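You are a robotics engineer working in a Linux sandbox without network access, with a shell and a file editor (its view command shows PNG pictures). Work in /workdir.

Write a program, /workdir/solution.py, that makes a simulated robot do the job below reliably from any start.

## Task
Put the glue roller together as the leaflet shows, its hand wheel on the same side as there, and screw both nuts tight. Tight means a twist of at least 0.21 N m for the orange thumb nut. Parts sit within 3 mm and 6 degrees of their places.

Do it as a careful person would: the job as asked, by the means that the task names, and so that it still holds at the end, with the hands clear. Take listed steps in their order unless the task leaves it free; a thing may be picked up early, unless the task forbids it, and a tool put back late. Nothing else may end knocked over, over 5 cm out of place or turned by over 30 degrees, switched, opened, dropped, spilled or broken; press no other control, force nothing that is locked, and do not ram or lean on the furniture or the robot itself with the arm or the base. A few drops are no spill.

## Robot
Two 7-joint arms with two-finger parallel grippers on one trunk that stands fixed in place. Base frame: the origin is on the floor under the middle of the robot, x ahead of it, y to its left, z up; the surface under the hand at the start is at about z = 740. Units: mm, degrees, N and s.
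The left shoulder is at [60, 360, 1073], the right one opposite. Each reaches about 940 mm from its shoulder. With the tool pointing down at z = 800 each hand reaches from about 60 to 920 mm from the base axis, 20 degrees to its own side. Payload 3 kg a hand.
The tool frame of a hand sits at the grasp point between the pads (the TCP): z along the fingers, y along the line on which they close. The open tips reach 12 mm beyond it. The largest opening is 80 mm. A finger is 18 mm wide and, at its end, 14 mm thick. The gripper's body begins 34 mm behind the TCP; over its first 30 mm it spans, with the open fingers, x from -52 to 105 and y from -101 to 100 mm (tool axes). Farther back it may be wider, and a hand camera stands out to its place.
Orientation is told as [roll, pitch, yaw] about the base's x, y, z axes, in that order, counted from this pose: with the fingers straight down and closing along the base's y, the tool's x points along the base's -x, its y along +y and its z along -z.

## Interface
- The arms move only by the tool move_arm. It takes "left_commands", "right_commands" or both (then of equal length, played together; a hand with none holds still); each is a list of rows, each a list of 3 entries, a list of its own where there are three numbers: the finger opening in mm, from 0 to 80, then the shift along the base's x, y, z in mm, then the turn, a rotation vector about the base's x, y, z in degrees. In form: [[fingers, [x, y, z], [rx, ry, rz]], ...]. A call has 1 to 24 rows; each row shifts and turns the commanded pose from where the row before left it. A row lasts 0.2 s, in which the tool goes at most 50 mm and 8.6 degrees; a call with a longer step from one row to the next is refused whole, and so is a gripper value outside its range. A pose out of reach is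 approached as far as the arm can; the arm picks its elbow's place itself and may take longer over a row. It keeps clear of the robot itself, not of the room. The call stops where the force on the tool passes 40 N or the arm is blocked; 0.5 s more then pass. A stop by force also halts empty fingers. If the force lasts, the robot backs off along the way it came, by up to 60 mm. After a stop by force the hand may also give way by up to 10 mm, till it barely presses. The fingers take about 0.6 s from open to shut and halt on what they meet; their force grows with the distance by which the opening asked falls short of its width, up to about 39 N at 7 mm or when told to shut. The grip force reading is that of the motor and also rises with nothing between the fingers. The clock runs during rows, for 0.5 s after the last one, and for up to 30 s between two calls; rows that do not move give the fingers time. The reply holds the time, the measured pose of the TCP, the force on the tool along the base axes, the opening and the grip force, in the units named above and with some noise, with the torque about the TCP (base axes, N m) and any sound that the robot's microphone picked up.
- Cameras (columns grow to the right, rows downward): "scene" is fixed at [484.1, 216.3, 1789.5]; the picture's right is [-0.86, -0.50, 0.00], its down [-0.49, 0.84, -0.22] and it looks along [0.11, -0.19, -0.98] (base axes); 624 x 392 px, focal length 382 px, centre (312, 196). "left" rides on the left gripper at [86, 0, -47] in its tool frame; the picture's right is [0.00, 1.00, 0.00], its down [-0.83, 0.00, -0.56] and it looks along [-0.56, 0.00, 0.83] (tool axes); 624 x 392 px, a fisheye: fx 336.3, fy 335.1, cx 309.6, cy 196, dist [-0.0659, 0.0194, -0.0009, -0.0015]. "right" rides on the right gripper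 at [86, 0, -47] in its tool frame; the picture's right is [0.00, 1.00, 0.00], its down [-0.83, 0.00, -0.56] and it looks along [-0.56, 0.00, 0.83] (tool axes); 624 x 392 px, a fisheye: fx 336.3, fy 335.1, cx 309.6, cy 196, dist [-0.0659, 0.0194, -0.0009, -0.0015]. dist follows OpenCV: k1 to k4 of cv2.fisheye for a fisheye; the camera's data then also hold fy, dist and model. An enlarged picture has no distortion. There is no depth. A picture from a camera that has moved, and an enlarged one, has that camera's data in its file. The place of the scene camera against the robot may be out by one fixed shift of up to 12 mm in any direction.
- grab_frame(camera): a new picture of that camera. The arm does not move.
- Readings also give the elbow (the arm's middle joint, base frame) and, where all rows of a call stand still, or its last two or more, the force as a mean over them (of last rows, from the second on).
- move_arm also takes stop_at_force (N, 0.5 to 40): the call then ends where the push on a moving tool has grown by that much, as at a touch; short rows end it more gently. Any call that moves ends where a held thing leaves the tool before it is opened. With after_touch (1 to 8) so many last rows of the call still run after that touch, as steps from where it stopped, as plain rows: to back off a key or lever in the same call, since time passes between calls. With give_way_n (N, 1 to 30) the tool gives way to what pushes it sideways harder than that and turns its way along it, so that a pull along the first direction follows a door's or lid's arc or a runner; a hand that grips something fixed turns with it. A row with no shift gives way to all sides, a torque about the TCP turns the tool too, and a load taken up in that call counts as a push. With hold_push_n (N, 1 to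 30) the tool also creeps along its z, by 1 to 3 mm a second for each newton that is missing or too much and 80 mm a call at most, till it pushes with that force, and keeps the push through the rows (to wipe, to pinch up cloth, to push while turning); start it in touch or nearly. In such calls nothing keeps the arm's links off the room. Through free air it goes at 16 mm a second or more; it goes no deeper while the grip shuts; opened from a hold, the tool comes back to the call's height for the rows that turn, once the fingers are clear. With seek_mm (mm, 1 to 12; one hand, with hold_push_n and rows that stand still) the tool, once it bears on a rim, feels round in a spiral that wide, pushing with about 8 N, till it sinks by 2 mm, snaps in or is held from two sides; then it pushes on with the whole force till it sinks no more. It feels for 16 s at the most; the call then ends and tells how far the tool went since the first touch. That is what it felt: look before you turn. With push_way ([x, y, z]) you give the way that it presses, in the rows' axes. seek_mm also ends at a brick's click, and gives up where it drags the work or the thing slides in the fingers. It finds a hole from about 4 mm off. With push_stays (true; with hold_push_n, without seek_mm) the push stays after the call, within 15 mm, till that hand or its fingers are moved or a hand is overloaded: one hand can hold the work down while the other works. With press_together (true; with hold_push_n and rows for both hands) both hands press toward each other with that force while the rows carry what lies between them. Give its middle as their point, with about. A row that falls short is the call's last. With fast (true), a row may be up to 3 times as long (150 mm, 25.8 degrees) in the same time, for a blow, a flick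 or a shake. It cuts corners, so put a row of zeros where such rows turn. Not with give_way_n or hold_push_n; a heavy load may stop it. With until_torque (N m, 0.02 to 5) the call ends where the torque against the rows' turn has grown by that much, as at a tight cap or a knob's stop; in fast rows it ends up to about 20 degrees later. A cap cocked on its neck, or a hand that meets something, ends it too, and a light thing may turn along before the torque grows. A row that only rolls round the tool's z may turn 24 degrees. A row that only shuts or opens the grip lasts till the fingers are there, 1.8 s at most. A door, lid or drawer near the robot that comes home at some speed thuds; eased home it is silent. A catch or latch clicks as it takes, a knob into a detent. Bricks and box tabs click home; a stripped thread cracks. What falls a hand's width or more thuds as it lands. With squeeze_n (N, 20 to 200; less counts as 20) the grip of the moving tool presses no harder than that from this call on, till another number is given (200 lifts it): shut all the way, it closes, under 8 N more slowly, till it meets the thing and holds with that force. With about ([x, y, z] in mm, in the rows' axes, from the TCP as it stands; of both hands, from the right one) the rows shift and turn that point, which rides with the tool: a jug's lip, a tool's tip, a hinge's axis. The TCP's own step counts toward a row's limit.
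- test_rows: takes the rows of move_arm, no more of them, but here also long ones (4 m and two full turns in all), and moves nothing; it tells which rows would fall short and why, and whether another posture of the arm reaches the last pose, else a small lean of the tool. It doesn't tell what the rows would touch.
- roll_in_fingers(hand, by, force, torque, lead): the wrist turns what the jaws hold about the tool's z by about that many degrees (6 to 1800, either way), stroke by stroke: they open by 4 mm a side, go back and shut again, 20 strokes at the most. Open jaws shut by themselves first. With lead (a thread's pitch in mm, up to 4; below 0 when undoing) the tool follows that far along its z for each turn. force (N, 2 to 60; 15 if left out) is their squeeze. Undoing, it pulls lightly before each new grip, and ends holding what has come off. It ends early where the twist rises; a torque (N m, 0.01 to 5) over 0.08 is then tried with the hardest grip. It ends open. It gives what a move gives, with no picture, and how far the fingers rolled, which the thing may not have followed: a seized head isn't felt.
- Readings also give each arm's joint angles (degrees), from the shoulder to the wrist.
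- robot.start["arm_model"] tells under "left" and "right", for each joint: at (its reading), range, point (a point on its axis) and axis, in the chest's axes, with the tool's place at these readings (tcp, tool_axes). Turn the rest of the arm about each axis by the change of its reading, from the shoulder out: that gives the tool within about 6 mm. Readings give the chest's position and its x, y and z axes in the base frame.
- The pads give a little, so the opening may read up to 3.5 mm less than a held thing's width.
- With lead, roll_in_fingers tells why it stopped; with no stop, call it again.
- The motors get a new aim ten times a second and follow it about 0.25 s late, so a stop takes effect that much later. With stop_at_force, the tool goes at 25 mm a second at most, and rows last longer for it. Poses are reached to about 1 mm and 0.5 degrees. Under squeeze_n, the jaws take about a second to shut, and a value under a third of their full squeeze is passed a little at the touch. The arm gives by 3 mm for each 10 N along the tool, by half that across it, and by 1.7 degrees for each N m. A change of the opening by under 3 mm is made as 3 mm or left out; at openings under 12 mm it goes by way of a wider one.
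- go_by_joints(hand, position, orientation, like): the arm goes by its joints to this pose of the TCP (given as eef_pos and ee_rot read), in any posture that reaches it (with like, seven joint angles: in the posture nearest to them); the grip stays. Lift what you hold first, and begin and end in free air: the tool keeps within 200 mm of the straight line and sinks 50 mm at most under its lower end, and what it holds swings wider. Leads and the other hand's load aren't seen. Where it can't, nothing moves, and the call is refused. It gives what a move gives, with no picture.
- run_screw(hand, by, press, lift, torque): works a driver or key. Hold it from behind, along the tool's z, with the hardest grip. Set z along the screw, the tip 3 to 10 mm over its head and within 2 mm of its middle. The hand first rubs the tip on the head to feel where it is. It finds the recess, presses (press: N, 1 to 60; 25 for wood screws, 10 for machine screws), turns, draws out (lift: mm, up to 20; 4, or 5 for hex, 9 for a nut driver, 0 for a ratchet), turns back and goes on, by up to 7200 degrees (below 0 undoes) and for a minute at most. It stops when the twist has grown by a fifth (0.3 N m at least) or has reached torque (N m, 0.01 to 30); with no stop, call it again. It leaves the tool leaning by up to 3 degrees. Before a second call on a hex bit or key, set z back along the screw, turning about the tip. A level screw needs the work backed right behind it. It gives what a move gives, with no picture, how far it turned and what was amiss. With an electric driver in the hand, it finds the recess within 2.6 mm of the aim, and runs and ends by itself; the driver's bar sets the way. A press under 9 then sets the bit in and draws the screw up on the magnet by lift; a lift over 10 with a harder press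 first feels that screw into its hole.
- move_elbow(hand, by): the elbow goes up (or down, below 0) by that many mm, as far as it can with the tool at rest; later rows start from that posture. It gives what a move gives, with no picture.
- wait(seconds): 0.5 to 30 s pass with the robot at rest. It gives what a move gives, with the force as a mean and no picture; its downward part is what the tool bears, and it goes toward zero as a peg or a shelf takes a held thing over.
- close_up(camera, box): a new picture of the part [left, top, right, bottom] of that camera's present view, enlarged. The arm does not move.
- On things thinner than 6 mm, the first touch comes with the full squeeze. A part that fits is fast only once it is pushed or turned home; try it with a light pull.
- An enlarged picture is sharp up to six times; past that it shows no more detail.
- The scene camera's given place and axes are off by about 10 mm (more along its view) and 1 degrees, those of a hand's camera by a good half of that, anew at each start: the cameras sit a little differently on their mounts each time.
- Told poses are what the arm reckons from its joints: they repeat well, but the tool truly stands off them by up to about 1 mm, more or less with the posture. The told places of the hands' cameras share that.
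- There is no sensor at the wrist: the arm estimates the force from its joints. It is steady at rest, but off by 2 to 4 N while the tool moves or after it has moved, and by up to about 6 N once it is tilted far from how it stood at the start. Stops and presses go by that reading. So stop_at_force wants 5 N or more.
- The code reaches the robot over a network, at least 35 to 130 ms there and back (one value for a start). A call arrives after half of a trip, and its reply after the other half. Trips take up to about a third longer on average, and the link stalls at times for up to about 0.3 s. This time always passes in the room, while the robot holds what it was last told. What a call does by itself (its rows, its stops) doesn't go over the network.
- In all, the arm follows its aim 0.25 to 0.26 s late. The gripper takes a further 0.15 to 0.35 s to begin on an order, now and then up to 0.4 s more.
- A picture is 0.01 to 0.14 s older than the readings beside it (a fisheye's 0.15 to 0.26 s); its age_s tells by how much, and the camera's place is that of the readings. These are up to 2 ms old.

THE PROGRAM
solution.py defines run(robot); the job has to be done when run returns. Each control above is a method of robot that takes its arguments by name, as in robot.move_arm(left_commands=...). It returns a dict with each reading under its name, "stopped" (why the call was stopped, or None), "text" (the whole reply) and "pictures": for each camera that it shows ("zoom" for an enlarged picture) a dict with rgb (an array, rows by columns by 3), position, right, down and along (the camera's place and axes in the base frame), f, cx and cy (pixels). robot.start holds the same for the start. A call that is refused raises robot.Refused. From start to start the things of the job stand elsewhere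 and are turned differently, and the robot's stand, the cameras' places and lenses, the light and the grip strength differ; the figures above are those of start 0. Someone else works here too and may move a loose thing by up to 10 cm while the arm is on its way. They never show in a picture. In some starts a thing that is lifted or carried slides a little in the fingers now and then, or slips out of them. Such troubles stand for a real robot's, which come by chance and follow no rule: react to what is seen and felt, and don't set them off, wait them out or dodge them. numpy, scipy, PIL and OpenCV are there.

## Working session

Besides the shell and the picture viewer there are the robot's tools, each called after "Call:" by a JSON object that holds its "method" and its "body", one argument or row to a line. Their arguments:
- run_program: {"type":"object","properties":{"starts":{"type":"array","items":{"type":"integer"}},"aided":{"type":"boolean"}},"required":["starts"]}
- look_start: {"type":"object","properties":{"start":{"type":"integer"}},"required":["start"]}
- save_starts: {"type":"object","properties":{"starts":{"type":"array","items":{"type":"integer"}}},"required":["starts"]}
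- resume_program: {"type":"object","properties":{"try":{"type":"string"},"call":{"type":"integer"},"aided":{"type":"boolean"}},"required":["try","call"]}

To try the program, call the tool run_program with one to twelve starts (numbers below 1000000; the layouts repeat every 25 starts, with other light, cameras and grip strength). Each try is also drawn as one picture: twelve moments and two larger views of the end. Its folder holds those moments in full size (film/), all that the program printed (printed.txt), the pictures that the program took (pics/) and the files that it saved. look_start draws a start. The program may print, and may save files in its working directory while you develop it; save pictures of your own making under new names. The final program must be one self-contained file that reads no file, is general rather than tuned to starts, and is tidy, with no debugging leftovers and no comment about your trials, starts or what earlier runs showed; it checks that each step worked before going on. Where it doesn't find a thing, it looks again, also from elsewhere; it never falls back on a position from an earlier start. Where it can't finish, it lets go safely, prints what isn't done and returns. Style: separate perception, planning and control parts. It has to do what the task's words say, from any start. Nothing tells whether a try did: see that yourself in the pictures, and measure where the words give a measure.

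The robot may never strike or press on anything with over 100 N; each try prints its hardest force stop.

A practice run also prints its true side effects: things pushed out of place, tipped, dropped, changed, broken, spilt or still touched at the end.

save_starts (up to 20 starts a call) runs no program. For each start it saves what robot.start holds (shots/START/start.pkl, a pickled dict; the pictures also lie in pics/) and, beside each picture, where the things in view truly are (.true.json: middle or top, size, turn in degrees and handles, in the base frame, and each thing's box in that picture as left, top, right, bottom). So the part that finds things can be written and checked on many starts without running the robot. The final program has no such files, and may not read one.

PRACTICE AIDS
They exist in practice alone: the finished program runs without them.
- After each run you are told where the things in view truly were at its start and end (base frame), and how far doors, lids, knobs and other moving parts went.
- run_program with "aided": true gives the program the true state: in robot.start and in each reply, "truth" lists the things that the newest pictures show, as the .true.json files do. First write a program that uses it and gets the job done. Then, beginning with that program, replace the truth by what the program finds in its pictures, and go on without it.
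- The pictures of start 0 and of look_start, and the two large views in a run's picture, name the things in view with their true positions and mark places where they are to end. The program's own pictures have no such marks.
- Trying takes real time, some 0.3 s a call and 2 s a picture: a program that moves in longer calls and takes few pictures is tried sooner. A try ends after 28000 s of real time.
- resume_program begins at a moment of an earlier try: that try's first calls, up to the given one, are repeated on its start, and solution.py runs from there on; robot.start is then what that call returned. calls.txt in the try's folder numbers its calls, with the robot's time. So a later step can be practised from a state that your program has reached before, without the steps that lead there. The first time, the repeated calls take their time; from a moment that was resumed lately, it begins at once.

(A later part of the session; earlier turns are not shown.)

```bash
cd /workdir && awk '$1>=280 && $1<=290' runs/038_start220/moves.txt | cut -c1-300; awk -F'[[ ]' '$2>=268 && $2<=325' runs/038_start220/log.txt | grep -v "frame p\|calib" | cut -c1-250; echo; awk '$1>=170 && $1<=178' runs/038_start216/moves.txt | cut -c1-300; awk -F'[[ ]' '$2>=160 && $2<=200' runs/038_start216/log.txt | grep -v "search frame p\|calib" | cut -c1-250
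```

```text
280 r 21 [   0.     0.  -100.7] [-0. -0. -0.] open 46 {'stop_at_force': 12.0} | at [ 853.9 -363.4  808.3] lag [0.5 0.  0.1] [ 0.1  0.1 -0.2] F [ 0.3 -0.2 -0.1] M [ 0.1 -0.1 -0.1] -0.05 gap 46.0 q [  1  61  -4  65  15  46 -50] 
283 r 4 [ -0.6  -0.7 -15.1] [ 0.  -0.1  0.2] open 46 {'stop_at_force': 12.0} | at [ 853.1 -364.4  792.7] lag [ 0.1 -0.6 -0.5] [-0.1  0.1 -0.2] F [ 2.1  1.  -0.8] M [0.1 0.1 0.1] 0.05 gap 46.0 q [  1  62  -3  65  15  45 -51] 
284 r 5 [  0.    0.1 -21. ] [-0.  0. -0.] open 46 {'stop_at_force': 12.0} | at [ 853.2 -363.7  771.5] lag [ 0.2  0.  -0.7] [-0.1  0.1 -0.2] F [ 0.9 -0.4  0.9] M [ 0.1 -0.   0.1] 0.13 gap 46.0 q [  0  65  -3  63  15  44 -51] 
285 r 3 [ 0.  0. -4.] [-0.  0. -0.] open 46 {'stop_at_force': 7.0} | at [ 853.2 -363.9  768.1] lag [ 0.2 -0.2 -0.1] [-0.1  0.1 -0.2] F [ 1.9 -0.7  0. ] M [0.2 0.1 0.1] 0.11 gap 46.0 q [  0  65  -3  63  15  44 -51] 
286 r 1 [0 0 0] [0 0 0] open 0 {} | at [ 853.3 -363.8  770.6] lag [ 0.3 -0.1  2.4] [-0.3  0.  -0.1] F [0.8 1.3 1. ] M [-0.   0.2  0.1] 0.12 gap 0.0 q [  1  65  -3  63  15  44 -51] stopped in row 1 (ri
287 r 1 [0 0 0] [0 0 0] open 46 {} | at [ 853.2 -363.8  770.5] lag [ 0.2 -0.1  2.3] [-0.3  0.1 -0.1] F [ 1.5  0.8 -0.2] M [-0.1  0.1  0.1] 0.14 gap 46.0 q [  1  65  -3  63  15  44 -51] 
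288 r 9 [ 0.  -0.1 40. ] [-0.  0. -0.] open 46 {'stop_at_force': 12.0} | at [ 853.1 -364.2  810.3] lag [ 0.1 -0.4  2.1] [-0.3  0.  -0.1] F [ 0.1 -0.3 -1.5] M [ 0.1 -0.2 -0. ] -0.02 gap 46.4 q [  1  60  -3  66  15  46 -50] 
[269 419s r362]   best bronze bearing p[79] 0.79 seen 0.98 tint 0.90 [670.6   2.9 864.7] [ -0.9   0.  -90.8] n1 moved [-0.2  0.  -0.1] [-0.9  0.   0.1]
[269 419s r362] misfit -> [-0.4  0.2  0.2] [ 0.   0.1 -0.3]
[269 419s r362] line_up -> bronze bearing lean 9 fall 38.3 open 29 cost 4.6 depth 43.5
[272 425s r367] lower -> 43.5 left 0.4 F[2.4 0.1 0.5]
[277 434s r373]   best bronze bearing p[80] 0.84 seen 0.80 tint 0.97 [670.6   3.1 783.1] [ -0.1   0.4 -92.6] n18 moved [ 0.  -0.2  0.1] [ 0.   0.5 -1.3]
[277 434s r373] inspect -> bronze bearing True 0.84
[277 434s r373] STATE step1 rss 289
[277 434s r377] take bronze bearing [ 853.4 -363.4  752.6] right w28 tcp[ 7.6 -0.  13.6] lean 12 open 46 cost 5.0+0.7
[282 448s r383]   best bronze bearing p[81] 0.76 seen 0.99 tint 0.93 [ 853.  -363.7  752.3] [ -0.1 -29.5 125.9] n1 moved [-0.1  0.6 -0.2] [-0.  -0.1  0.1]
[286 454s r385] STOPPED move_arm stopped in row 1 (right hand): the force on the tool passed its limit at 40 N (the readings are from after the stop); the commanded pose is now the me
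[306 490s r403] patches gold 861,-369 a747 | gold 954,-409 a10215 | green 930,-214 a590 | grey 936,-244 a8372 | orange 934,-248 a175 | white 936,-244 a8744
[306 490s r403] patches 
[313 499s r408]   search bronze bearing p[86, 87] 0.85 seen 1.00 tint 0.90 [ 863.3 -373.8  748.1] [ -0.1   0.3 -41.6] 
[313 499s r409] take bronze bearing [ 863.3 -373.8  749. ] right w19 tcp[ 0.  -4.8  7.3] lean 10 open 31 cost 0.9+2.6
[318 510s r414]   best bronze bearing p[88] 0.77 seen 1.00 tint 1.00 [ 862.8 -374.7  749.2] [ -0.3  -0.3 138.5] n1 moved [-0.2  1.   0.2] [-0.3 -0.3  0.1]
[322 515s r416] take -> gap 19.0 F[ 0.8 -0.6  1.5] M[ 0.1 -0.   0. ] tcp[-0.4 -4.2  7. ]

171 r 4 [  0.1   0.2 -15.3] [0.1 0.  0.2] open 30 {'stop_at_force': 12.0} | at [747.3 -86.4 873.4] lag [-0.3 -0.3  0.3] [-0.1  0.  -0.2] F [ 1.1  0.2 -0.1] M [ 0.2  0.2 -0.1] -0.14 gap 29.7 q [23 47 -2 77  1 56 41] 
172 r 5 [  0.   0. -21.] [ 0. -0. -0.] open 30 {'stop_at_force': 12.0} | at [746.8 -86.3 852.4] lag [-0.8 -0.2  0.3] [-0.1 -0.1 -0.2] F [ 1.5  0.3 -0.3] M [ 0.1  0.3 -0.1] -0.05 gap 29.7 q [23 49 -1 77  1 54 42] 
173 r 3 [ 0.  0. -4.] [-0. -0. -0.] open 30 {'stop_at_force': 7.0} | at [746.9 -86.1 848.3] lag [-0.7  0.   0.2] [-0.1 -0.1 -0.2] F [0.8 1.1 0.1] M [-0.   0.1 -0. ] -0.04 gap 29.7 q [23 49 -1 77  1 54 42] 
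174 r 1 [0 0 0] [0 0 0] open 0 {} | at [747.2 -86.2 848.2] lag [-0.4 -0.1  0.1] [0.  0.4 0.2] F [0.4 0.9 0.5] M [ 0.1 -0.  -0.2] -0.24 gap 11.9 q [23 50 -1 77  1 54 41] 
175 r 6 [-13.5  15.6   0. ] [ 0.  -0.  -4.6] open 0 {'stop_at_force': 32} | at [736.5 -78.7 848.3] lag [ 2.4 -8.2  0.2] [-0.1  0.   0.3] F [ 3.2 -2.6  1.2] M [ 0.2  0.2 -0.3] -0.29 gap 11.9 q [24 48 -2 80  2 53 46] stopped in row 6 (ri
176 r 1 [0 0 0] [0 0 0] open 30 {} | at [736.5 -78.7 848.3] lag [0. 0. 0.] [ 0. -0. -0.] F [ 3.4 -1.3  1.1] M [ 0.3  0.2 -0.3] -0.26 gap 29.7 q [24 48 -2 80  2 53 46] 
177 r 9 [ 0.   0.1 40. ] [ 0. -0. -0.] open 30 {'stop_at_force': 12.0} | at [736.5 -78.2 887.9] lag [ 0.   0.4 -0.4] [ 0. -0. -0.] F [ 1.7 -0.5 -0.4] M [ 0.1 -0.  -0.3] -0.31 gap 29.7 q [24 44 -2 79  2 56 46] 
178 r 7 [-33.6  91.3 131.3] [ 0.1 -0.   4.4] open 30 {} | at [ 703.5   12.4 1019.3] lag [ 0.6 -0.7  0.1] [ 0.1 -0.1  0.1] F [1.8 1.  0.3] M [ 0.1  0.2 -0.4] -0.38 gap 29.7 q [30 39  0 68  0 72 50] 
[164 249s r230]   search bridge bar p[66, 67] 0.77 seen 0.95 tint 0.83 [ 543.5 -312.1  744.4] [ 0.1  1.7 60.3] 
[164 249s r230] STATE surveyed rss 288
[164 249s r231] drag [ 791.4  -25.5 -110.2] to [ 782.4  -13.5 -114.7]
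[164 249s r231] take frame [774.5 -19.3 804. ] right w12 tcp[ 72.  -20.5 108.1] lean 0 open 30 cost 0.7+0.4
[170 262s r239]   best frame p[68] 0.72 seen 1.00 tint 0.93 [791.5 -25.5 740. ] [   0.    -0.  -110.1] n1 moved [-0.   0.1 -0. ] [ 0.  -0.   0.1]
[174 267s r244] take -> gap 11.9 F[0.4 0.9 0.5] M[ 0.1 -0.  -0.2] tcp[ 72.2 -20.8 108.2]
[175 269s r246] STOPPED move_arm stopped in row 6 (right hand): the force on the tool passed its limit at 40 N (the readings are from after the stop); the commanded pose is now the me
[187 288s r260]   fit frame p[69, 70, 71] 0.75 seen 0.90 tint 0.99 [785.3 -22.  740. ] [   0.    -0.  -114.7] moved [ 0. -0. -0.] [ 0. -0. -0.]
[187 288s r260] drag -> [ 785.3  -22.  -114.7]
[187 288s r261] drag [ 785.3  -22.  -114.7] to [ 756.9  -38.1 -124. ]
[187 288s r261] take frame [769.  -14.5 804. ] right w12 tcp[ 72.  -20.5 108.1] lean 0 open 30 cost 0.7+0.4
[192 297s r266]   best frame p[72] 0.70 seen 1.00 tint 0.93 [785.5 -21.7 739.9] [   0.1    0.  -114.5] n1 moved [-0.4  0.1 -0.1] [0.1 0.  0.1]
[196 302s r268] take -> gap 11.9 F[ 0.6 -0.5 -1. ] M[0.1 0.  0. ] tcp[ 72.4 -20.1 108.1]
```

```bash
cd /workdir && grep -h "limit at 40" runs/03[5-8]*/log.txt | wc -l; for d in runs/03[5-8]*; do grep -H "'stop_at_force': 32" $d/moves.txt 2>/dev/null| grep "stopped in" | cut -c1-260; done; cat runs/03[5-8]*/moves.txt | grep -c "'stop_at_force': 32";  cat runs/03[5-8]*/moves.txt | grep "'stop_at_force': 32" | sed 's/.* F \[/[/; s/ M .*//' | tr -d '[]' | awk '{print int(sqrt($1*$1+$2*$2)), int($3)}' | sort -n | uniq -c | tail -22 | tr '\n' ';'
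```

```text
4
runs/036_start131/moves.txt:260 l 4 [  9.3 -16.7   0. ] [-0.  -0.  -2.7] open 0 {'stop_at_force': 32} | at [745.7  37.8 848.3] lag [-4.4 10.4  0.2] [0.1 0.  1.1] F [-2.6  2.3  0.5] M [-0.2 -0.6  0. ] 0.03 gap 12.0 q [31 54 -9 70  8 57 67] stopped in row 4 (le
runs/037_start103/moves.txt:200 r 22 [ 62.1 -51.7   0. ] [-0.   0.  20.8] open 0 {'stop_at_force': 32} | at [669.6 -22.3 846. ] lag [-19.4  13.6  -2.1] [ 0.3  0.3 -4.2] F [-1.3  0.6  0. ] M [-0.   0.   0.2] 0.25 gap 11.9 q [  17   43   14   91  -12   48 -102] 
runs/038_start216/moves.txt:175 r 6 [-13.5  15.6   0. ] [ 0.  -0.  -4.6] open 0 {'stop_at_force': 32} | at [736.5 -78.7 848.3] lag [ 2.4 -8.2  0.2] [-0.1  0.   0.3] F [ 3.2 -2.6  1.2] M [ 0.2  0.2 -0.3] -0.29 gap 11.9 q [24 48 -2 80  2 53 46] stopped in row 6 
runs/038_start216/moves.txt:244 l 24 [-81.1  14.2   0. ] [-0. -0. 19.] open 0 {'stop_at_force': 32} | at [753.2  46.7 847.9] lag [130.  -15.2  -0.4] [  0.   -0.  -32.2] F [-7.7  2.8  2.7] M [0.3 0.1 0.3] 0.29 gap 11.9 q [18 47  8 86 -6 32 -4] stopped in row 11
78
      4 9 0;      1 9 4;      4 10 0;      2 10 1;      1 11 -1;     14 11 0;      2 11 1;      1 11 2;      1 12 -1;      1 12 -2;      8 12 0;      1 12 2;      1 12 3;      1 13 -1;      6 13 0;      1 13 2;      1 14 -1;      4 14 0;      2 14 1;      1 15 -1;      3 15 0;      1 17 0;
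```

```bash
cd /workdir && ls && wc -l src/*.py && cat build.py && ls runs | tail -20
```

```text
base.py
build.py
cmp.py
dev.py
dims.py
drops.py
ed.py
ex1.py
ex2.py
ex3.py
ex4.py
ex5.py
ex_job.py
ex_nut.py
ex_survey.py
ex_t.py
hooks.py
lib.py
meas.py
mksab.py
offline.py
pics
pr.sh
py
quick.py
res.py
rolls.py
runs
sh.py
sheet.py
shots
solution.py
src
start0
summ.py
tab.py
tmp
top.py
why.py
   280 src/00_geometry.py
   266 src/10_parts.py
   507 src/20_perception.py
   230 src/30_planning.py
   367 src/32_grasps.py
   116 src/34_drag.py
   131 src/40_control.py
   336 src/50_survey.py
   239 src/60_handling.py
   136 src/70_job.py
  2608 total
"""build.py [dev files...]: join src/*.py (and the dev files) into solution.py"""
import glob,sys
text=''.join(open(f).read() for f in sorted(glob.glob('/workdir/src/*.py')))
open('/workdir/lib.py','w').write(text)
if sys.argv[1:]!=['lib']:
    for f in sys.argv[1:]: text+='\n\n'+open(f).read()
    open('/workdir/solution.py','w').write(text)
037_start108
037_start109
037_start111
037_start112
037_start114
037_start115
037_start117
038_start200
038_start202
038_start209
038_start212
038_start216
038_start218
038_start219
038_start220
038_start221
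039_start216
040_start216
041_start216
042_start212
```

```bash
cd /workdir && cat src/00_geometry.py src/10_parts.py
```

```text
"""Assemble the glue roller: find each part by fitting its shape to the hand cameras' pictures,
plan a grasp that suits both the pick and the fit, put the part in, and check it."""
import itertools
from dataclasses import dataclass, field, replace
from functools import cached_property, lru_cache, partial

import cv2
import numpy as np
from numpy.lib.stride_tricks import sliding_window_view
from scipy.linalg import block_diag
from scipy.optimize import least_squares
from scipy.spatial import ConvexHull
from scipy.spatial.transform import Rotation

# ======================================================================================
# Geometry: poses are 4 x 4 matrices, lengths are in mm and angles in degrees
# ======================================================================================
EX, EY, EZ = np.eye(3)


def pose(position=(0, 0, 0), rotation=None):
    result = np.eye(4)
    result[:3, 3] = position
    if rotation is not None:
        result[:3, :3] = rotation
    return result


def shift(x=0.0, y=0.0, z=0.0):
    return pose((x, y, z))


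def turn(axis, angle=1.0):
    return pose(rotation=Rotation.from_rotvec(np.asarray(axis, float) * angle, degrees=True).as_matrix())


def turn_about(point, axis, angle=1.0):
    return pose(point) @ turn(axis, angle) @ pose(-np.asarray(point, float))


inverse = np.linalg.inv


def apply(transform, points):
    return np.asarray(points, float) @ transform[:3, :3].T + transform[:3, 3]


def unit(vectors):
    vectors = np.asarray(vectors, float)
    return vectors / np.maximum(np.linalg.norm(vectors, axis=-1, keepdims=True), 1e-12)


def rotation_vector(transform):
    return Rotation.from_matrix(transform[:3, :3]).as_rotvec(degrees=True)


def angle_between(a, b):
    return float(np.degrees(np.arccos(np.clip(unit(a) @ unit(b), -1, 1))))


def difference(a, b):
    """Distance and angle between two poses."""
    return (float(np.linalg.norm(a[:3, 3] - b[:3, 3])),
            float(np.linalg.norm(rotation_vector(inverse(a) @ b))))


def heading(transform):
    return float(np.degrees(np.arctan2(transform[1, 0], transform[0, 0])))


def wrap(angle, period=360.0):
    return (angle + period / 2) % period - period / 2


def nudge(steps):
    """Poses for shifts (mm) and turns (radians), six numbers each."""
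    steps = np.asarray(steps, float)
    result = np.tile(np.eye(4), steps.shape[:-1] + (1, 1))
    result[..., :3, 3] = steps[..., :3]
    result[..., :3, :3] = Rotation.from_rotvec(steps[..., 3:]).as_matrix()
    return result


def align(a, b):
    """Smallest turn that takes direction a to direction b."""
    axis = np.cross(a, b)
    if np.linalg.norm(axis) < 1e-9:
        axis = np.cross(a, EX if abs(unit(a)[0]) < 0.9 else EY)
    return turn(unit(axis), angle_between(a, b))


def blend(a, b, share):
    """Pose on the straight way from a to b."""
    result = turn(rotation_vector(b @ inverse(a)), share) @ a
    result[:3, 3] = a[:3, 3] + share * (b[:3, 3] - a[:3, 3])
    return result


def sphere_points(count):
    heights = 1 - (2 * np.arange(count) + 1) / count
    angles = np.arange(count) * np.pi * (3 - np.sqrt(5))
    return np.c_[np.sqrt(1 - heights ** 2)[:, None] * np.c_[np.cos(angles), np.sin(angles)], heights]


def arc(centre, radius, start, end, count):
    angles = np.radians(np.linspace(start, end, count))
    return [(centre[0] + radius * np.cos(a), centre[1] + radius * np.sin(a)) for a in angles]


def circle(centre, radius, count=32):
    return arc(centre, radius, 0, 360, count + 1)[:-1]


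def rectangle(x0, x1, y0, y1, radius=0.0):
    if not radius:
        return [(x0, y0), (x1, y0), (x1, y1), (x0, y1)]
    corners = [(x0 + radius, y0 + radius), (x1 - radius, y0 + radius),
               (x1 - radius, y1 - radius), (x0 + radius, y1 - radius)]
    return [p for k, c in enumerate(corners) for p in arc(c, radius, 180 + 90 * k, 270 + 90 * k, 6)]


def grid(low, high, spacing):
    """Middles of cells of about that size that fill a rectangle."""
    size = np.asarray(high) - low
    counts = np.maximum(np.round(size / spacing), 1).astype(int)
    return [low + (np.array(cell) + 0.5) * size / counts for cell in np.ndindex(*counts)]


ALONG_X = pose(rotation=np.array([EY, EZ, EX]).T)
DIRECTIONS = sphere_points(400)


class Solids:
    """A union of convex bodies, each given by the points that span it."""

    def __init__(self, bodies):
        self.bodies = [np.asarray(body, float) for body in bodies]
        planes = [np.unique(ConvexHull(body).equations.round(5), axis=0) for body in self.bodies]
        self.starts = np.cumsum([0] + [len(p) for p in planes[:-1]])
        self.planes = np.vstack(planes).astype(np.float32)
        self.corners = np.vstack(self.bodies)
        self.low, self.high = self.corners.min(0), self.corners.max(0)

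    @cached_property
    def cloud(self):
        """Points along the bodies' edges."""
        lines = []
        for body in self.bodies:
            pairs = {tuple(sorted(pair)) for face in ConvexHull(body).simplices
                     for pair in itertools.combinations(face, 2)}
            lines += [np.linspace(body[a], body[b], int(np.linalg.norm(body[a] - body[b]) / 4) + 2)
                      for a, b in pairs]
        points = np.vstack([self.corners] + lines)
        return points[np.unique(np.floor(points / 2.5), axis=0, return_index=True)[1]]

    def heights(self, points):
        return self.planes[:, :3] @ np.asarray(points, np.float32).T + self.planes[:, 3:]

    def distance(self, points):
        """Lower bound of each point's distance, negative inside."""
        return np.maximum.reduceat(self.heights(points), self.starts).min(0)

    def clearance(self, points, enough):
        """Least distance of the points, or `enough` if all are farther."""
        near = points[((points > self.low - enough) & (points < self.high + enough)).all(1)]
        return min(enough, float(self.distance(near).min())) if len(near) else enough

    def hides(self, points, eye, skin=0.25):
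        """Whether the line from each point to the eye runs through a body."""
        near = self.heights(points) + skin
        rate = self.heights(eye[None]) + skin - near
        rate[np.abs(rate) < 1e-6] = 1e-6
        meet = -near / rate
        enter = np.maximum.reduceat(np.where(rate < 0, meet, 0), self.starts)
        leave = np.minimum.reduceat(np.where(rate > 0, meet, 1), self.starts)
        return (np.maximum(enter, 0) < np.minimum(leave, 1)).any(0)


class Shape:
    """A rigid thing: points on its edges for fitting it to pictures, and solids for what it fills."""

    def __init__(self, spacing, bevel=0.0):
        self.spacing, self.bevel = spacing, bevel
        self._edges, self._bodies, self._outlines = [], [], {}

    def edge(self, a, b, face_a, face_b, place=np.eye(4), drawn=False):
        a, b = apply(place, a), apply(place, b)
        faces = unit([face_a, face_b]) @ place[:3, :3].T
        length = np.linalg.norm(b - a)
        count = max(1, round(round(length + 0.137) / self.spacing))
        creased = faces[0] @ faces[1] < np.cos(np.radians(28))
        traits = [creased or drawn, min(length / count / self.spacing, 1.0), self.bevel * creased]
        for share in (np.arange(count) + 0.5) / count:
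            self._edges.append(np.r_[a + share * (b - a), (b - a) / length, faces.ravel(), traits])

    def body(self, points, place=np.eye(4)):
        self._bodies.append(apply(place, points))

    def block(self, outline, low, high, place=np.eye(4)):
        self.body([(x, y, z) for x, y in outline for z in (low, high)], place)

    def walls(self, outline, low, high, place=np.eye(4), rims=(True, True)):
        """Edges of a counter-clockwise outline that is drawn out from low to high."""
        outline = np.asarray(outline, float)
        sides = np.roll(outline, -1, 0) - outline
        faces = np.c_[sides[:, 1], -sides[:, 0], np.zeros(len(sides))]
        for k, (corner, side) in enumerate(zip(outline, sides)):
            self.edge((*corner, low), (*corner, high), faces[k - 1], faces[k], place)
            for z, cap, wanted in zip((low, high), (-EZ, EZ), rims):
                if wanted:
                    self.edge((*corner, z), (*(corner + side), z), faces[k], cap, place)

    def rim(self, outline, z, face, place=np.eye(4)):
        """An outline that shows whenever the face that it lies in does."""
        for a, b in zip(outline, np.roll(outline, -1, 0)):
            self.edge((*a, z), (*b, z), face, face, place, drawn=True)

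    def prism(self, outline, low, high, place=np.eye(4), rims=(True, True)):
        self.walls(outline, low, high, place, rims)
        self.block(outline, low, high, place)

    def lathe(self, profile, place=np.eye(4), count=32, rims=(True, True)):
        """A convex turned body from (radius, z) pairs with rising z."""
        profile = np.asarray(profile, float)
        slopes = [(0, -1)] + [(dz, -dr) for dr, dz in np.diff(profile, axis=0)] + [(0, 1)]
        wanted = [rims[0]] + [True] * (len(profile) - 2) + [rims[1]]

        def at(pair, k):
            angle = 2 * np.pi * k / count
            return pair[0] * np.cos(angle), pair[0] * np.sin(angle), pair[1]

        for k in range(count):
            for i, ring in enumerate(profile):
                if wanted[i]:
                    self.edge(at(ring, k), at(ring, k + 1), at(slopes[i], k + 0.5),
                              at(slopes[i + 1], k + 0.5), place)
                if i:
                    self.edge(at(profile[i - 1], k), at(ring, k), at(slopes[i], k - 0.5),
                              at(slopes[i], k + 0.5), place)
        self.body([at(ring, k * count / 16) for ring in profile for k in range(16)], place)

    def finish(self):
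        table = np.array(self._edges)
        self.points, self.tangents, self.face_a, self.face_b = np.split(table[:, :12], 4, axis=1)
        self.sharp, self.weights, self.bevels = table[:, 12] > 0, table[:, 13], table[:, 14:]
        self.solids = Solids(self._bodies)
        self.centre = (self.solids.low + self.solids.high) / 2
        self.radius = float(np.linalg.norm(self.solids.corners - self.centre, axis=1).max())
        spread = self.solids.low + (self.solids.high - self.solids.low) * (
            np.arange(2000)[:, None] * np.sqrt([2, 3, 5]) % 1)
        self.inner = spread[self.solids.distance(spread) < -0.5][:30]
        return self

    def facing(self, eye):
        """Indices of the edge points that an eye at this place can see."""
        sight = eye - self.points
        front_a, front_b = (self.face_a * sight).sum(1) > 0, (self.face_b * sight).sum(1) > 0
        index = np.flatnonzero((front_a != front_b) | (self.sharp & front_a))
        return index[~self.solids.hides(self.points[index], eye)]

    def outline(self, direction, count=80):
        """Indices of evenly spread edge points that show from about this direction."""
        key = int(np.argmax(DIRECTIONS @ direction))
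        if key not in self._outlines:
            index = self.facing(self.centre + 350 * DIRECTIONS[key])
            total = np.cumsum(self.weights[index])
            self._outlines[key] = index[np.searchsorted(total, (np.arange(count) + 0.5) * total[-1] / count)]
        return self._outlines[key]

    def seen_at(self, index, eye):
        """Where these edge points show, their rounding allowed for, and how exactly (0 to 1)."""
        points, bevels = self.points[index], self.bevels[index]
        face_a, face_b, sight = self.face_a[index], self.face_b[index], eye - self.points[index]
        outline = ((face_a * sight).sum(1) * (face_b * sight).sum(1) < 0)[:, None]
        middle = unit(face_a + face_b)
        grazing = unit(np.cross(self.tangents[index], sight))
        grazing *= np.sign((grazing * middle).sum(1, keepdims=True))
        core = points - bevels * middle / np.maximum((middle * face_a).sum(1, keepdims=True), 0.5)
        return (core + bevels * np.where(outline, grazing, middle),
                np.where(outline, 1.0, 1 / (1 + 3 * bevels))[:, 0])


# ======================================================================================
# The kit: shapes, where they may be gripped, and the leaflet's steps
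# ======================================================================================
TABLE_TOP = 740.0
BOARD_THICKNESS = 8.0
UPRIGHT_X, POST_Y, POST_TOP, STUD_TOP = 72.0, 20.5, 112.8, 128.0
FINGER_TIP = 12.3
FULL_OPENING = 80.0


def frame_shape():
    """Origin on the table under the rollers' middle; x points to the hand wheel, y away from the feed."""
    shape = Shape(3, 1.2)
    shape.prism(rectangle(-100, 100, -88, 52), 0, 10)
    for side in (-1, 1):
        low, high = side * UPRIGHT_X - 6, side * UPRIGHT_X + 6
        shape.bevel = 1.2
        shape.walls([(-28.4, 10), (28.4, 10), (28.4, POST_TOP), (12.6, POST_TOP), (12.6, 34),
                     (-12.6, 34), (-12.6, POST_TOP), (-28.4, POST_TOP)], low, high, ALONG_X)
        for y0, y1, top in ((-28.4, 28.4, 34), (-28.4, -12.6, POST_TOP), (12.6, 28.4, POST_TOP)):
            shape.block(rectangle(y0, y1, 10, top), low, high, ALONG_X)
        shape.bevel = 0
        shape.lathe([(6, 10), (6, 65)], shift(side * 42, -58), 24)
        for x, y, foot, top in ((UPRIGHT_X, -POST_Y, POST_TOP, 120), (UPRIGHT_X, POST_Y, POST_TOP, STUD_TOP),
                                (42, -58, 65, 72.6)):
            shape.lathe([(3, foot), (3, top - 1.85), (1.87, top)], shift(side * x, y), 16)
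        shape.bevel = 0.7
        for x, y, dx, dy in ((27.1, -32.5, 5.8, 1.4), (27.1, 32.5, 5.8, 1.4), (56.5, 0, 1.4, 11.9)):
            shape.prism(rectangle(side * x - dx, side * x + dx, y - dy, y + dy), 10, 12.8)
    return shape.finish()


def board_shape(cradles):
    shape = Shape(4, 1.0)
    shape.prism(rectangle(-125, 125, -130, 130), 0, BOARD_THICKNESS)
    shape.spacing, shape.bevel = 3, 0.5
    for x, (y, top) in itertools.product((-82, 62), cradles):
        shape.walls([(y - 14, 8), (y + 14, 8), (y + 14, top), (y + 11, top), (y, top - 11),
                     (y - 11, top), (y - 14, top)], x - 5, x + 5, ALONG_X)
        for side in (-1, 1):
            shape.block([(y, 8), (y + 14 * side, 8), (y + 14 * side, top), (y + 11 * side, top),
                         (y, top - 11)], x - 5, x + 5, ALONG_X)
    return shape.finish()


def leaflet_shape():
    shape = Shape(6)
    panel = shift(z=5) @ turn(EX, 60)
    shape.prism(rectangle(-210, 210, 0, 300), -3, 0, panel)
    for y in (8.3, 95.9, 181, 269):
        shape.edge((-201.6, y, 0), (201.6, y, 0), EZ, EZ, panel, drawn=True)
    for x in np.arange(-2, 3) * 100.8:
        shape.edge((x, 8.3, 0), (x, 269, 0), EZ, EZ, panel, drawn=True)
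    shape.block([(3, 0), (170, 0), (150, 260)], -208, 208, ALONG_X)
    return shape.finish()


def bearing_shape(height, groove_above, groove_below):
    shape = Shape(1.2, 0.2)
    half, radius = height / 2, 5.43
    below = arc((0, -half), radius, 180, 0, 11) if groove_below else []
    above = arc((0, half), radius, 0, -180, 11) if groove_above else []
    for low, high, width in ((-9.6, -6.6, 18), (6.6, 9.6, 18), (-6.6, 6.6, 12)):
        shape.walls([(-width, -half), *below, (width, -half), (width, half), *above, (-width, half)],
                    low, high, ALONG_X, rims=(width > 12, width > 12))
        for outline in (rectangle(-width, -radius, -half, half), rectangle(radius, width, -half, half),
                        rectangle(-width, width, radius * groove_below - half, half - radius * groove_above)):
            shape.block(outline, low, high, ALONG_X)
    return shape.finish()


def bar_shape():
    shape = Shape(1.2, 0.2)
    shape.prism(rectangle(-9, 9, -30, 30, 2), -4, 4)
    for y, side in itertools.product((-POST_Y, POST_Y), (-1, 1)):
        shape.rim(circle((0, y), 3.65, 20), 4 * side, side * EZ)
    return shape.finish()


def nut_shape():
    shape = Shape(1.2)
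    radii = np.tile([13.87, 14.39, 15, 14.39], 12)
    shape.walls(radii[:, None] * circle((0, 0), 1, 48), 6, 17)
    shape.block(circle((0, 0), 14.3, 12), 6, 17)
    shape.lathe([(8, 0), (8, 6)], rims=(True, False))
    shape.rim(circle((0, 0), 3.4, 20), 17, EZ)
    shape.rim(circle((0, 0), 3.4, 20), 0, -EZ)
    return shape.finish()


def feed_table_shape():
    shape = Shape(2, 0.4)
    shape.prism(rectangle(-56, 56, -26, 26, 3), 0, 8)
    shape.prism(rectangle(-33, -21, -24, 24), 8, 24)
    for x in (-42, 42):
        shape.rim(circle((x, 0), 3.6, 20), 8, EZ)
        shape.rim(circle((x, 0), 3.6, 20), 0, -EZ)
    return shape.finish()


def trough_shape():
    shape = Shape(2.5, 1.0)
    shape.walls(rectangle(-53.8, 53.8, -28.75, 28.75, 4.2), 1, 29.7)
    shape.rim(rectangle(-51.3, 51.3, -26.3, 26.3, 3), 29.7, EZ)
    shape.block(rectangle(-52, 52, -27, 27, 3), 0, 2)
    for side in (-1, 1):
        shape.block([(-50, side * 28.75), (50, side * 28.75), (53, side * 26.3), (-53, side * 26.3)], 1, 29.7)
        shape.block([(side * 53.8, -25), (side * 53.8, 25), (side * 51.3, 28), (side * 51.3, -28)], 1, 29.7)
    return shape.finish()


def roller_shape(radius, hand_wheel):
    shape = Shape(2.5)
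    shape.lathe([(radius, -45), (radius, 45)], ALONG_X, 48)
    for place, end in ((ALONG_X, 92 if hand_wheel else 86), (turn(EZ, 180) @ ALONG_X, 86)):
        shape.lathe([(8, 45), (8, 61)], place, 24)
        shape.lathe([(5, 61), (5, end)], place, 24)
    if hand_wheel:
        shape.lathe([(9, 92), (9, 100)], ALONG_X, 24)
        shape.bevel = 2.0
        shape.lathe([(25, 100), (25, 112)], ALONG_X, 48)
    return shape.finish()


@lru_cache(maxsize=None)
def hand_solids(inner, outer):
    """The hand in the tool frame, with the room that its fingers sweep between two openings."""
    def layers(*sections):
        return [(x, y, z) for x0, x1, y0, y1, z in sections for x, y in rectangle(x0, x1, y0, y1)]

    inner, outer = inner / 2, outer / 2
    bodies = [layers((-18, 18, -98, 98, -34), (-20, 20, -103, 103, -44), (-28, 28, -100, 100, -105)),
              layers((-52, -28, -17, 17, -83), (-52, -28, -17, 17, -45)),
              [(x, y, z) for x, z in ((74, -62), (92, -47), (100, -47), (112, -68), (92, -84)) for y in (-17, 17)],
              [(x, y, z) for x, z in ((28, -88), (28, -100), (85, -78), (80, -67)) for y in (-6, 6)],
              [(x, y, z) for x, y in circle((0, 0), 50, 12) for z in (-105, -260)]]
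    for side in (-1, 1):
        bodies += [layers((-9, 9, side * inner, side * (outer + 14.5), FINGER_TIP),
                          (-9, 9, side * inner, side * (outer + 14.5), -5)),
                   layers((-9, 9, side * (inner + 2), side * (outer + 14.5), -5),
                          (-11, 11, side * (inner + 2), side * (outer + 26.5), -23),
                          (-11, 11, side * (inner + 2), side * (outer + 26.5), -34))]
    return Solids(bodies)


@dataclass(eq=False)
class Grip:
    """A pair of faces for the pads: boxes between them, in the part's frame, and the ways to take them."""
    axis: np.ndarray
    boxes: list
    bites: tuple
    offsets: tuple = (0,)
    angles: tuple = tuple(range(0, 360, 10))


@dataclass(eq=False)
class Kind:
    """A sort of thing. twins are the turns that leave it the same, grips serve to lift it and handles to
    slide it, berth is extra room kept round it, its weight (N) acts at x = balance, and faint allows for
    edges that show poorly or, below 0, are so few that they are easily matched by chance."""
    name: str
    shape: Shape
    colour: str = None
    twins: tuple = (np.eye(4),)
    grips: tuple = ()
    handles: tuple = ()
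    stands: bool = False
    rolls: bool = False
    berth: float = 0.0
    weight: float = 0.5
    balance: float = 0.0
    faint: float = 0.0


@dataclass(eq=False)
class Step:
    """One part's seat in the frame, how far above it the part is lined up, how far it may slide home,
    and how far along x it keeps aside in its slot to pass a roller's shoulder."""
    kind: Kind
    seat: np.ndarray
    entry: float
    fall: float = 0.0
    aside: float = 0.0


COARSE = tuple(range(0, 360, 15))
HALF_TURN = (np.eye(4), turn(EZ, 180))
BOX_TURNS = HALF_TURN + (turn(EX, 180), turn(EY, 180))


def bearing_kind(name, colour, height, groove_above, groove_below):
    half = height / 2
    flanges = [((x - 1.5, -18, -half), (x + 1.5, 18, half)) for x in (-8.1, 8.1)]
    grips = (Grip(EX, [((-9.6, -18, -half), (9.6, 18, half))], (7.5, 10.3, 14, 19), (0, -6, 6)),
             Grip(EY, flanges, (7.5, 10, 12, 14, 19), (0, -5, 5, -9, 9)),
             Grip(EZ, [((-6, y - 3, -half), (6, y + 3, half)) for y in (-9, 9)], (10, 14), (0, -7, 7), COARSE))
    twins = BOX_TURNS if groove_above == groove_below else HALF_TURN
    return Kind(name, bearing_shape(height, groove_above, groove_below), colour, twins, grips)


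def roller_kind(name, colour, radius, hand_wheel, weight):
    barrel, slants = [((-45, -radius, -5), (45, radius, 5))], (0, -18, 18, -36, 36)
    grip = Grip(EY, barrel, (13.8,), (0, -10, 10, -16, 16, -24, 24), (0, -10, 10, -20, 20, -30, 30))
    handles = [Grip(EY, barrel, (10,), (0, -18, 18, -34, 34), slants),
               *[Grip(EY, [((x - 12, -5, -2), (x + 12, 5, 2))], (9,), (0, -5, 5), slants) for x in (-76, 76)],
               *[Grip(EX, [((100, -15, 11), (112, 15, 25))], (11,), angles=(0,))] * hand_wheel]
    twins = [turn(EX, angle) @ flip for angle in (0, -10, 10, -20, 20, -30, 30)
             for flip in HALF_TURN[:1 if hand_wheel else 2]]
    return Kind(name, roller_shape(radius, hand_wheel), colour, tuple(twins), (grip,), tuple(handles), rolls=True,
                weight=weight, balance=8.0 * hand_wheel, faint=0.08)


SIDES = (-UPRIGHT_X, UPRIGHT_X)
FRAME = Kind("frame", frame_shape(), "red", stands=True, handles=(
    *[Grip(EY, [((x - 6, -28.4, 88), (x + 6, 28.4, POST_TOP))], (22,), angles=(0, -10, 10, -20, 20)) for x in SIDES],
    *[Grip(EX, [((x - 6, y - 7.9, 88), (x + 6, y + 7.9, POST_TOP))], (17,), angles=(0, -15, 15, -30, 30))
      for x in SIDES for y in (-POST_Y, POST_Y)]))
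LEAFLET = Kind("leaflet", leaflet_shape(), "grey", stands=True, berth=4.0)
BEARING_BOARD = Kind("bearing board", board_shape(()), twins=HALF_TURN, stands=True)
ROLLER_BOARD = Kind("roller board", board_shape(((2, 36), (90, 42))), stands=True)
TROUGH = Kind("glue trough", trough_shape(), "gold", HALF_TURN, (
    Grip(EY, [((-50, -28.75, 1), (50, 28.75, 29.7))], (12, 16, 22), (0, -10, 10, -18, 18, -30, 30)),
    Grip(EZ, [((-50, y - 2, 0), (50, y + 2, 29.7)) for y in (-26.8, 26.8)], (10, 14), (0, -15, 15), COARSE)))
BRONZE = bearing_kind("bronze bearing", "gold", 18, True, False)
NYLON = bearing_kind("nylon bearing", "white", 43, True, True)
CAP = bearing_kind("blue cap", "blue", 17.25, False, True)
STEEL = roller_kind("steel roller", "grey", 22, True, 6.0)
RUBBER = roller_kind("rubber roller", "green", 18, False, 2.0)
BAR = Kind("bridge bar", bar_shape(), "grey", BOX_TURNS, (
    Grip(EX, [((-9, -28, -4), (9, 28, 4))], (2.5, 3.8, 5.3, 6.3, 8, 11), (0, -8, 8, -16, 16)),
    Grip(EY, [((-7, -30, -4), (7, 30, 4))], (2.5, 3.8, 5.3, 6.3, 8, 11)),
    Grip(EZ, [((-9, -30, -4), (9, 30, 4))], (9, 14), (0, -12, 12), COARSE)), faint=-0.05)
NUT = Kind("thumb nut", nut_shape(), "orange", tuple(turn(EZ, angle) for angle in range(0, 360, 30)), (
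    Grip(EY, [((-5, -14.5, 6), (5, 14.5, 17))], (4, 6.5, 9, 11, 14)),
    Grip(EZ, [((-6, -6, 0), (6, 6, 17))], (9, 13), angles=(0,))))
FEED_TABLE = Kind("feed table", feed_table_shape(), "grey", grips=(
    Grip(EX, [((-33, -24, 8), (-21, 24, 24))], (12.5, 9), (0, -8, 8, -14, 14)),
    Grip(EY, [((-53, -26, 0), (53, 26, 8))], (6.3, 8, 12), (0, -12, 12, 24, -40)),
    Grip(EZ, [((-18, -26, 0), (53, 26, 8))], (12, 18), (0, -16, 16), COARSE)))

STEPS = [Step(TROUGH, shift(z=10), 7),
         *[Step(BRONZE, shift(x, 0, 43), 82, fall=46) for x in SIDES],
         Step(STEEL, shift(z=52), 13),
         *[Step(NYLON, shift(x, 0, 73.5), 64, fall=5, aside=0.5 * np.sign(x)) for x in SIDES],
         Step(RUBBER, shift(z=95), 13),
         *[Step(CAP, shift(x, 0, 103.6), 21, fall=10, aside=0.5 * np.sign(x)) for x in SIDES],
         *[Step(BAR, shift(x, 0, POST_TOP + 4), 18, fall=2) for x in SIDES],
         *[Step(NUT, shift(x, POST_Y, POST_TOP + 8), 10) for x in SIDES],
         Step(FEED_TABLE, shift(0, -58, 65), 10.5, fall=2)]


@dataclass(eq=False)
class Thing:
    kind: Kind
    pose: np.ndarray
    step: Step = None

    @property
    def centre(self):
        return apply(self.pose, self.kind.shape.centre)

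    @property
    def solids(self):
        return self.kind.shape.solids
```

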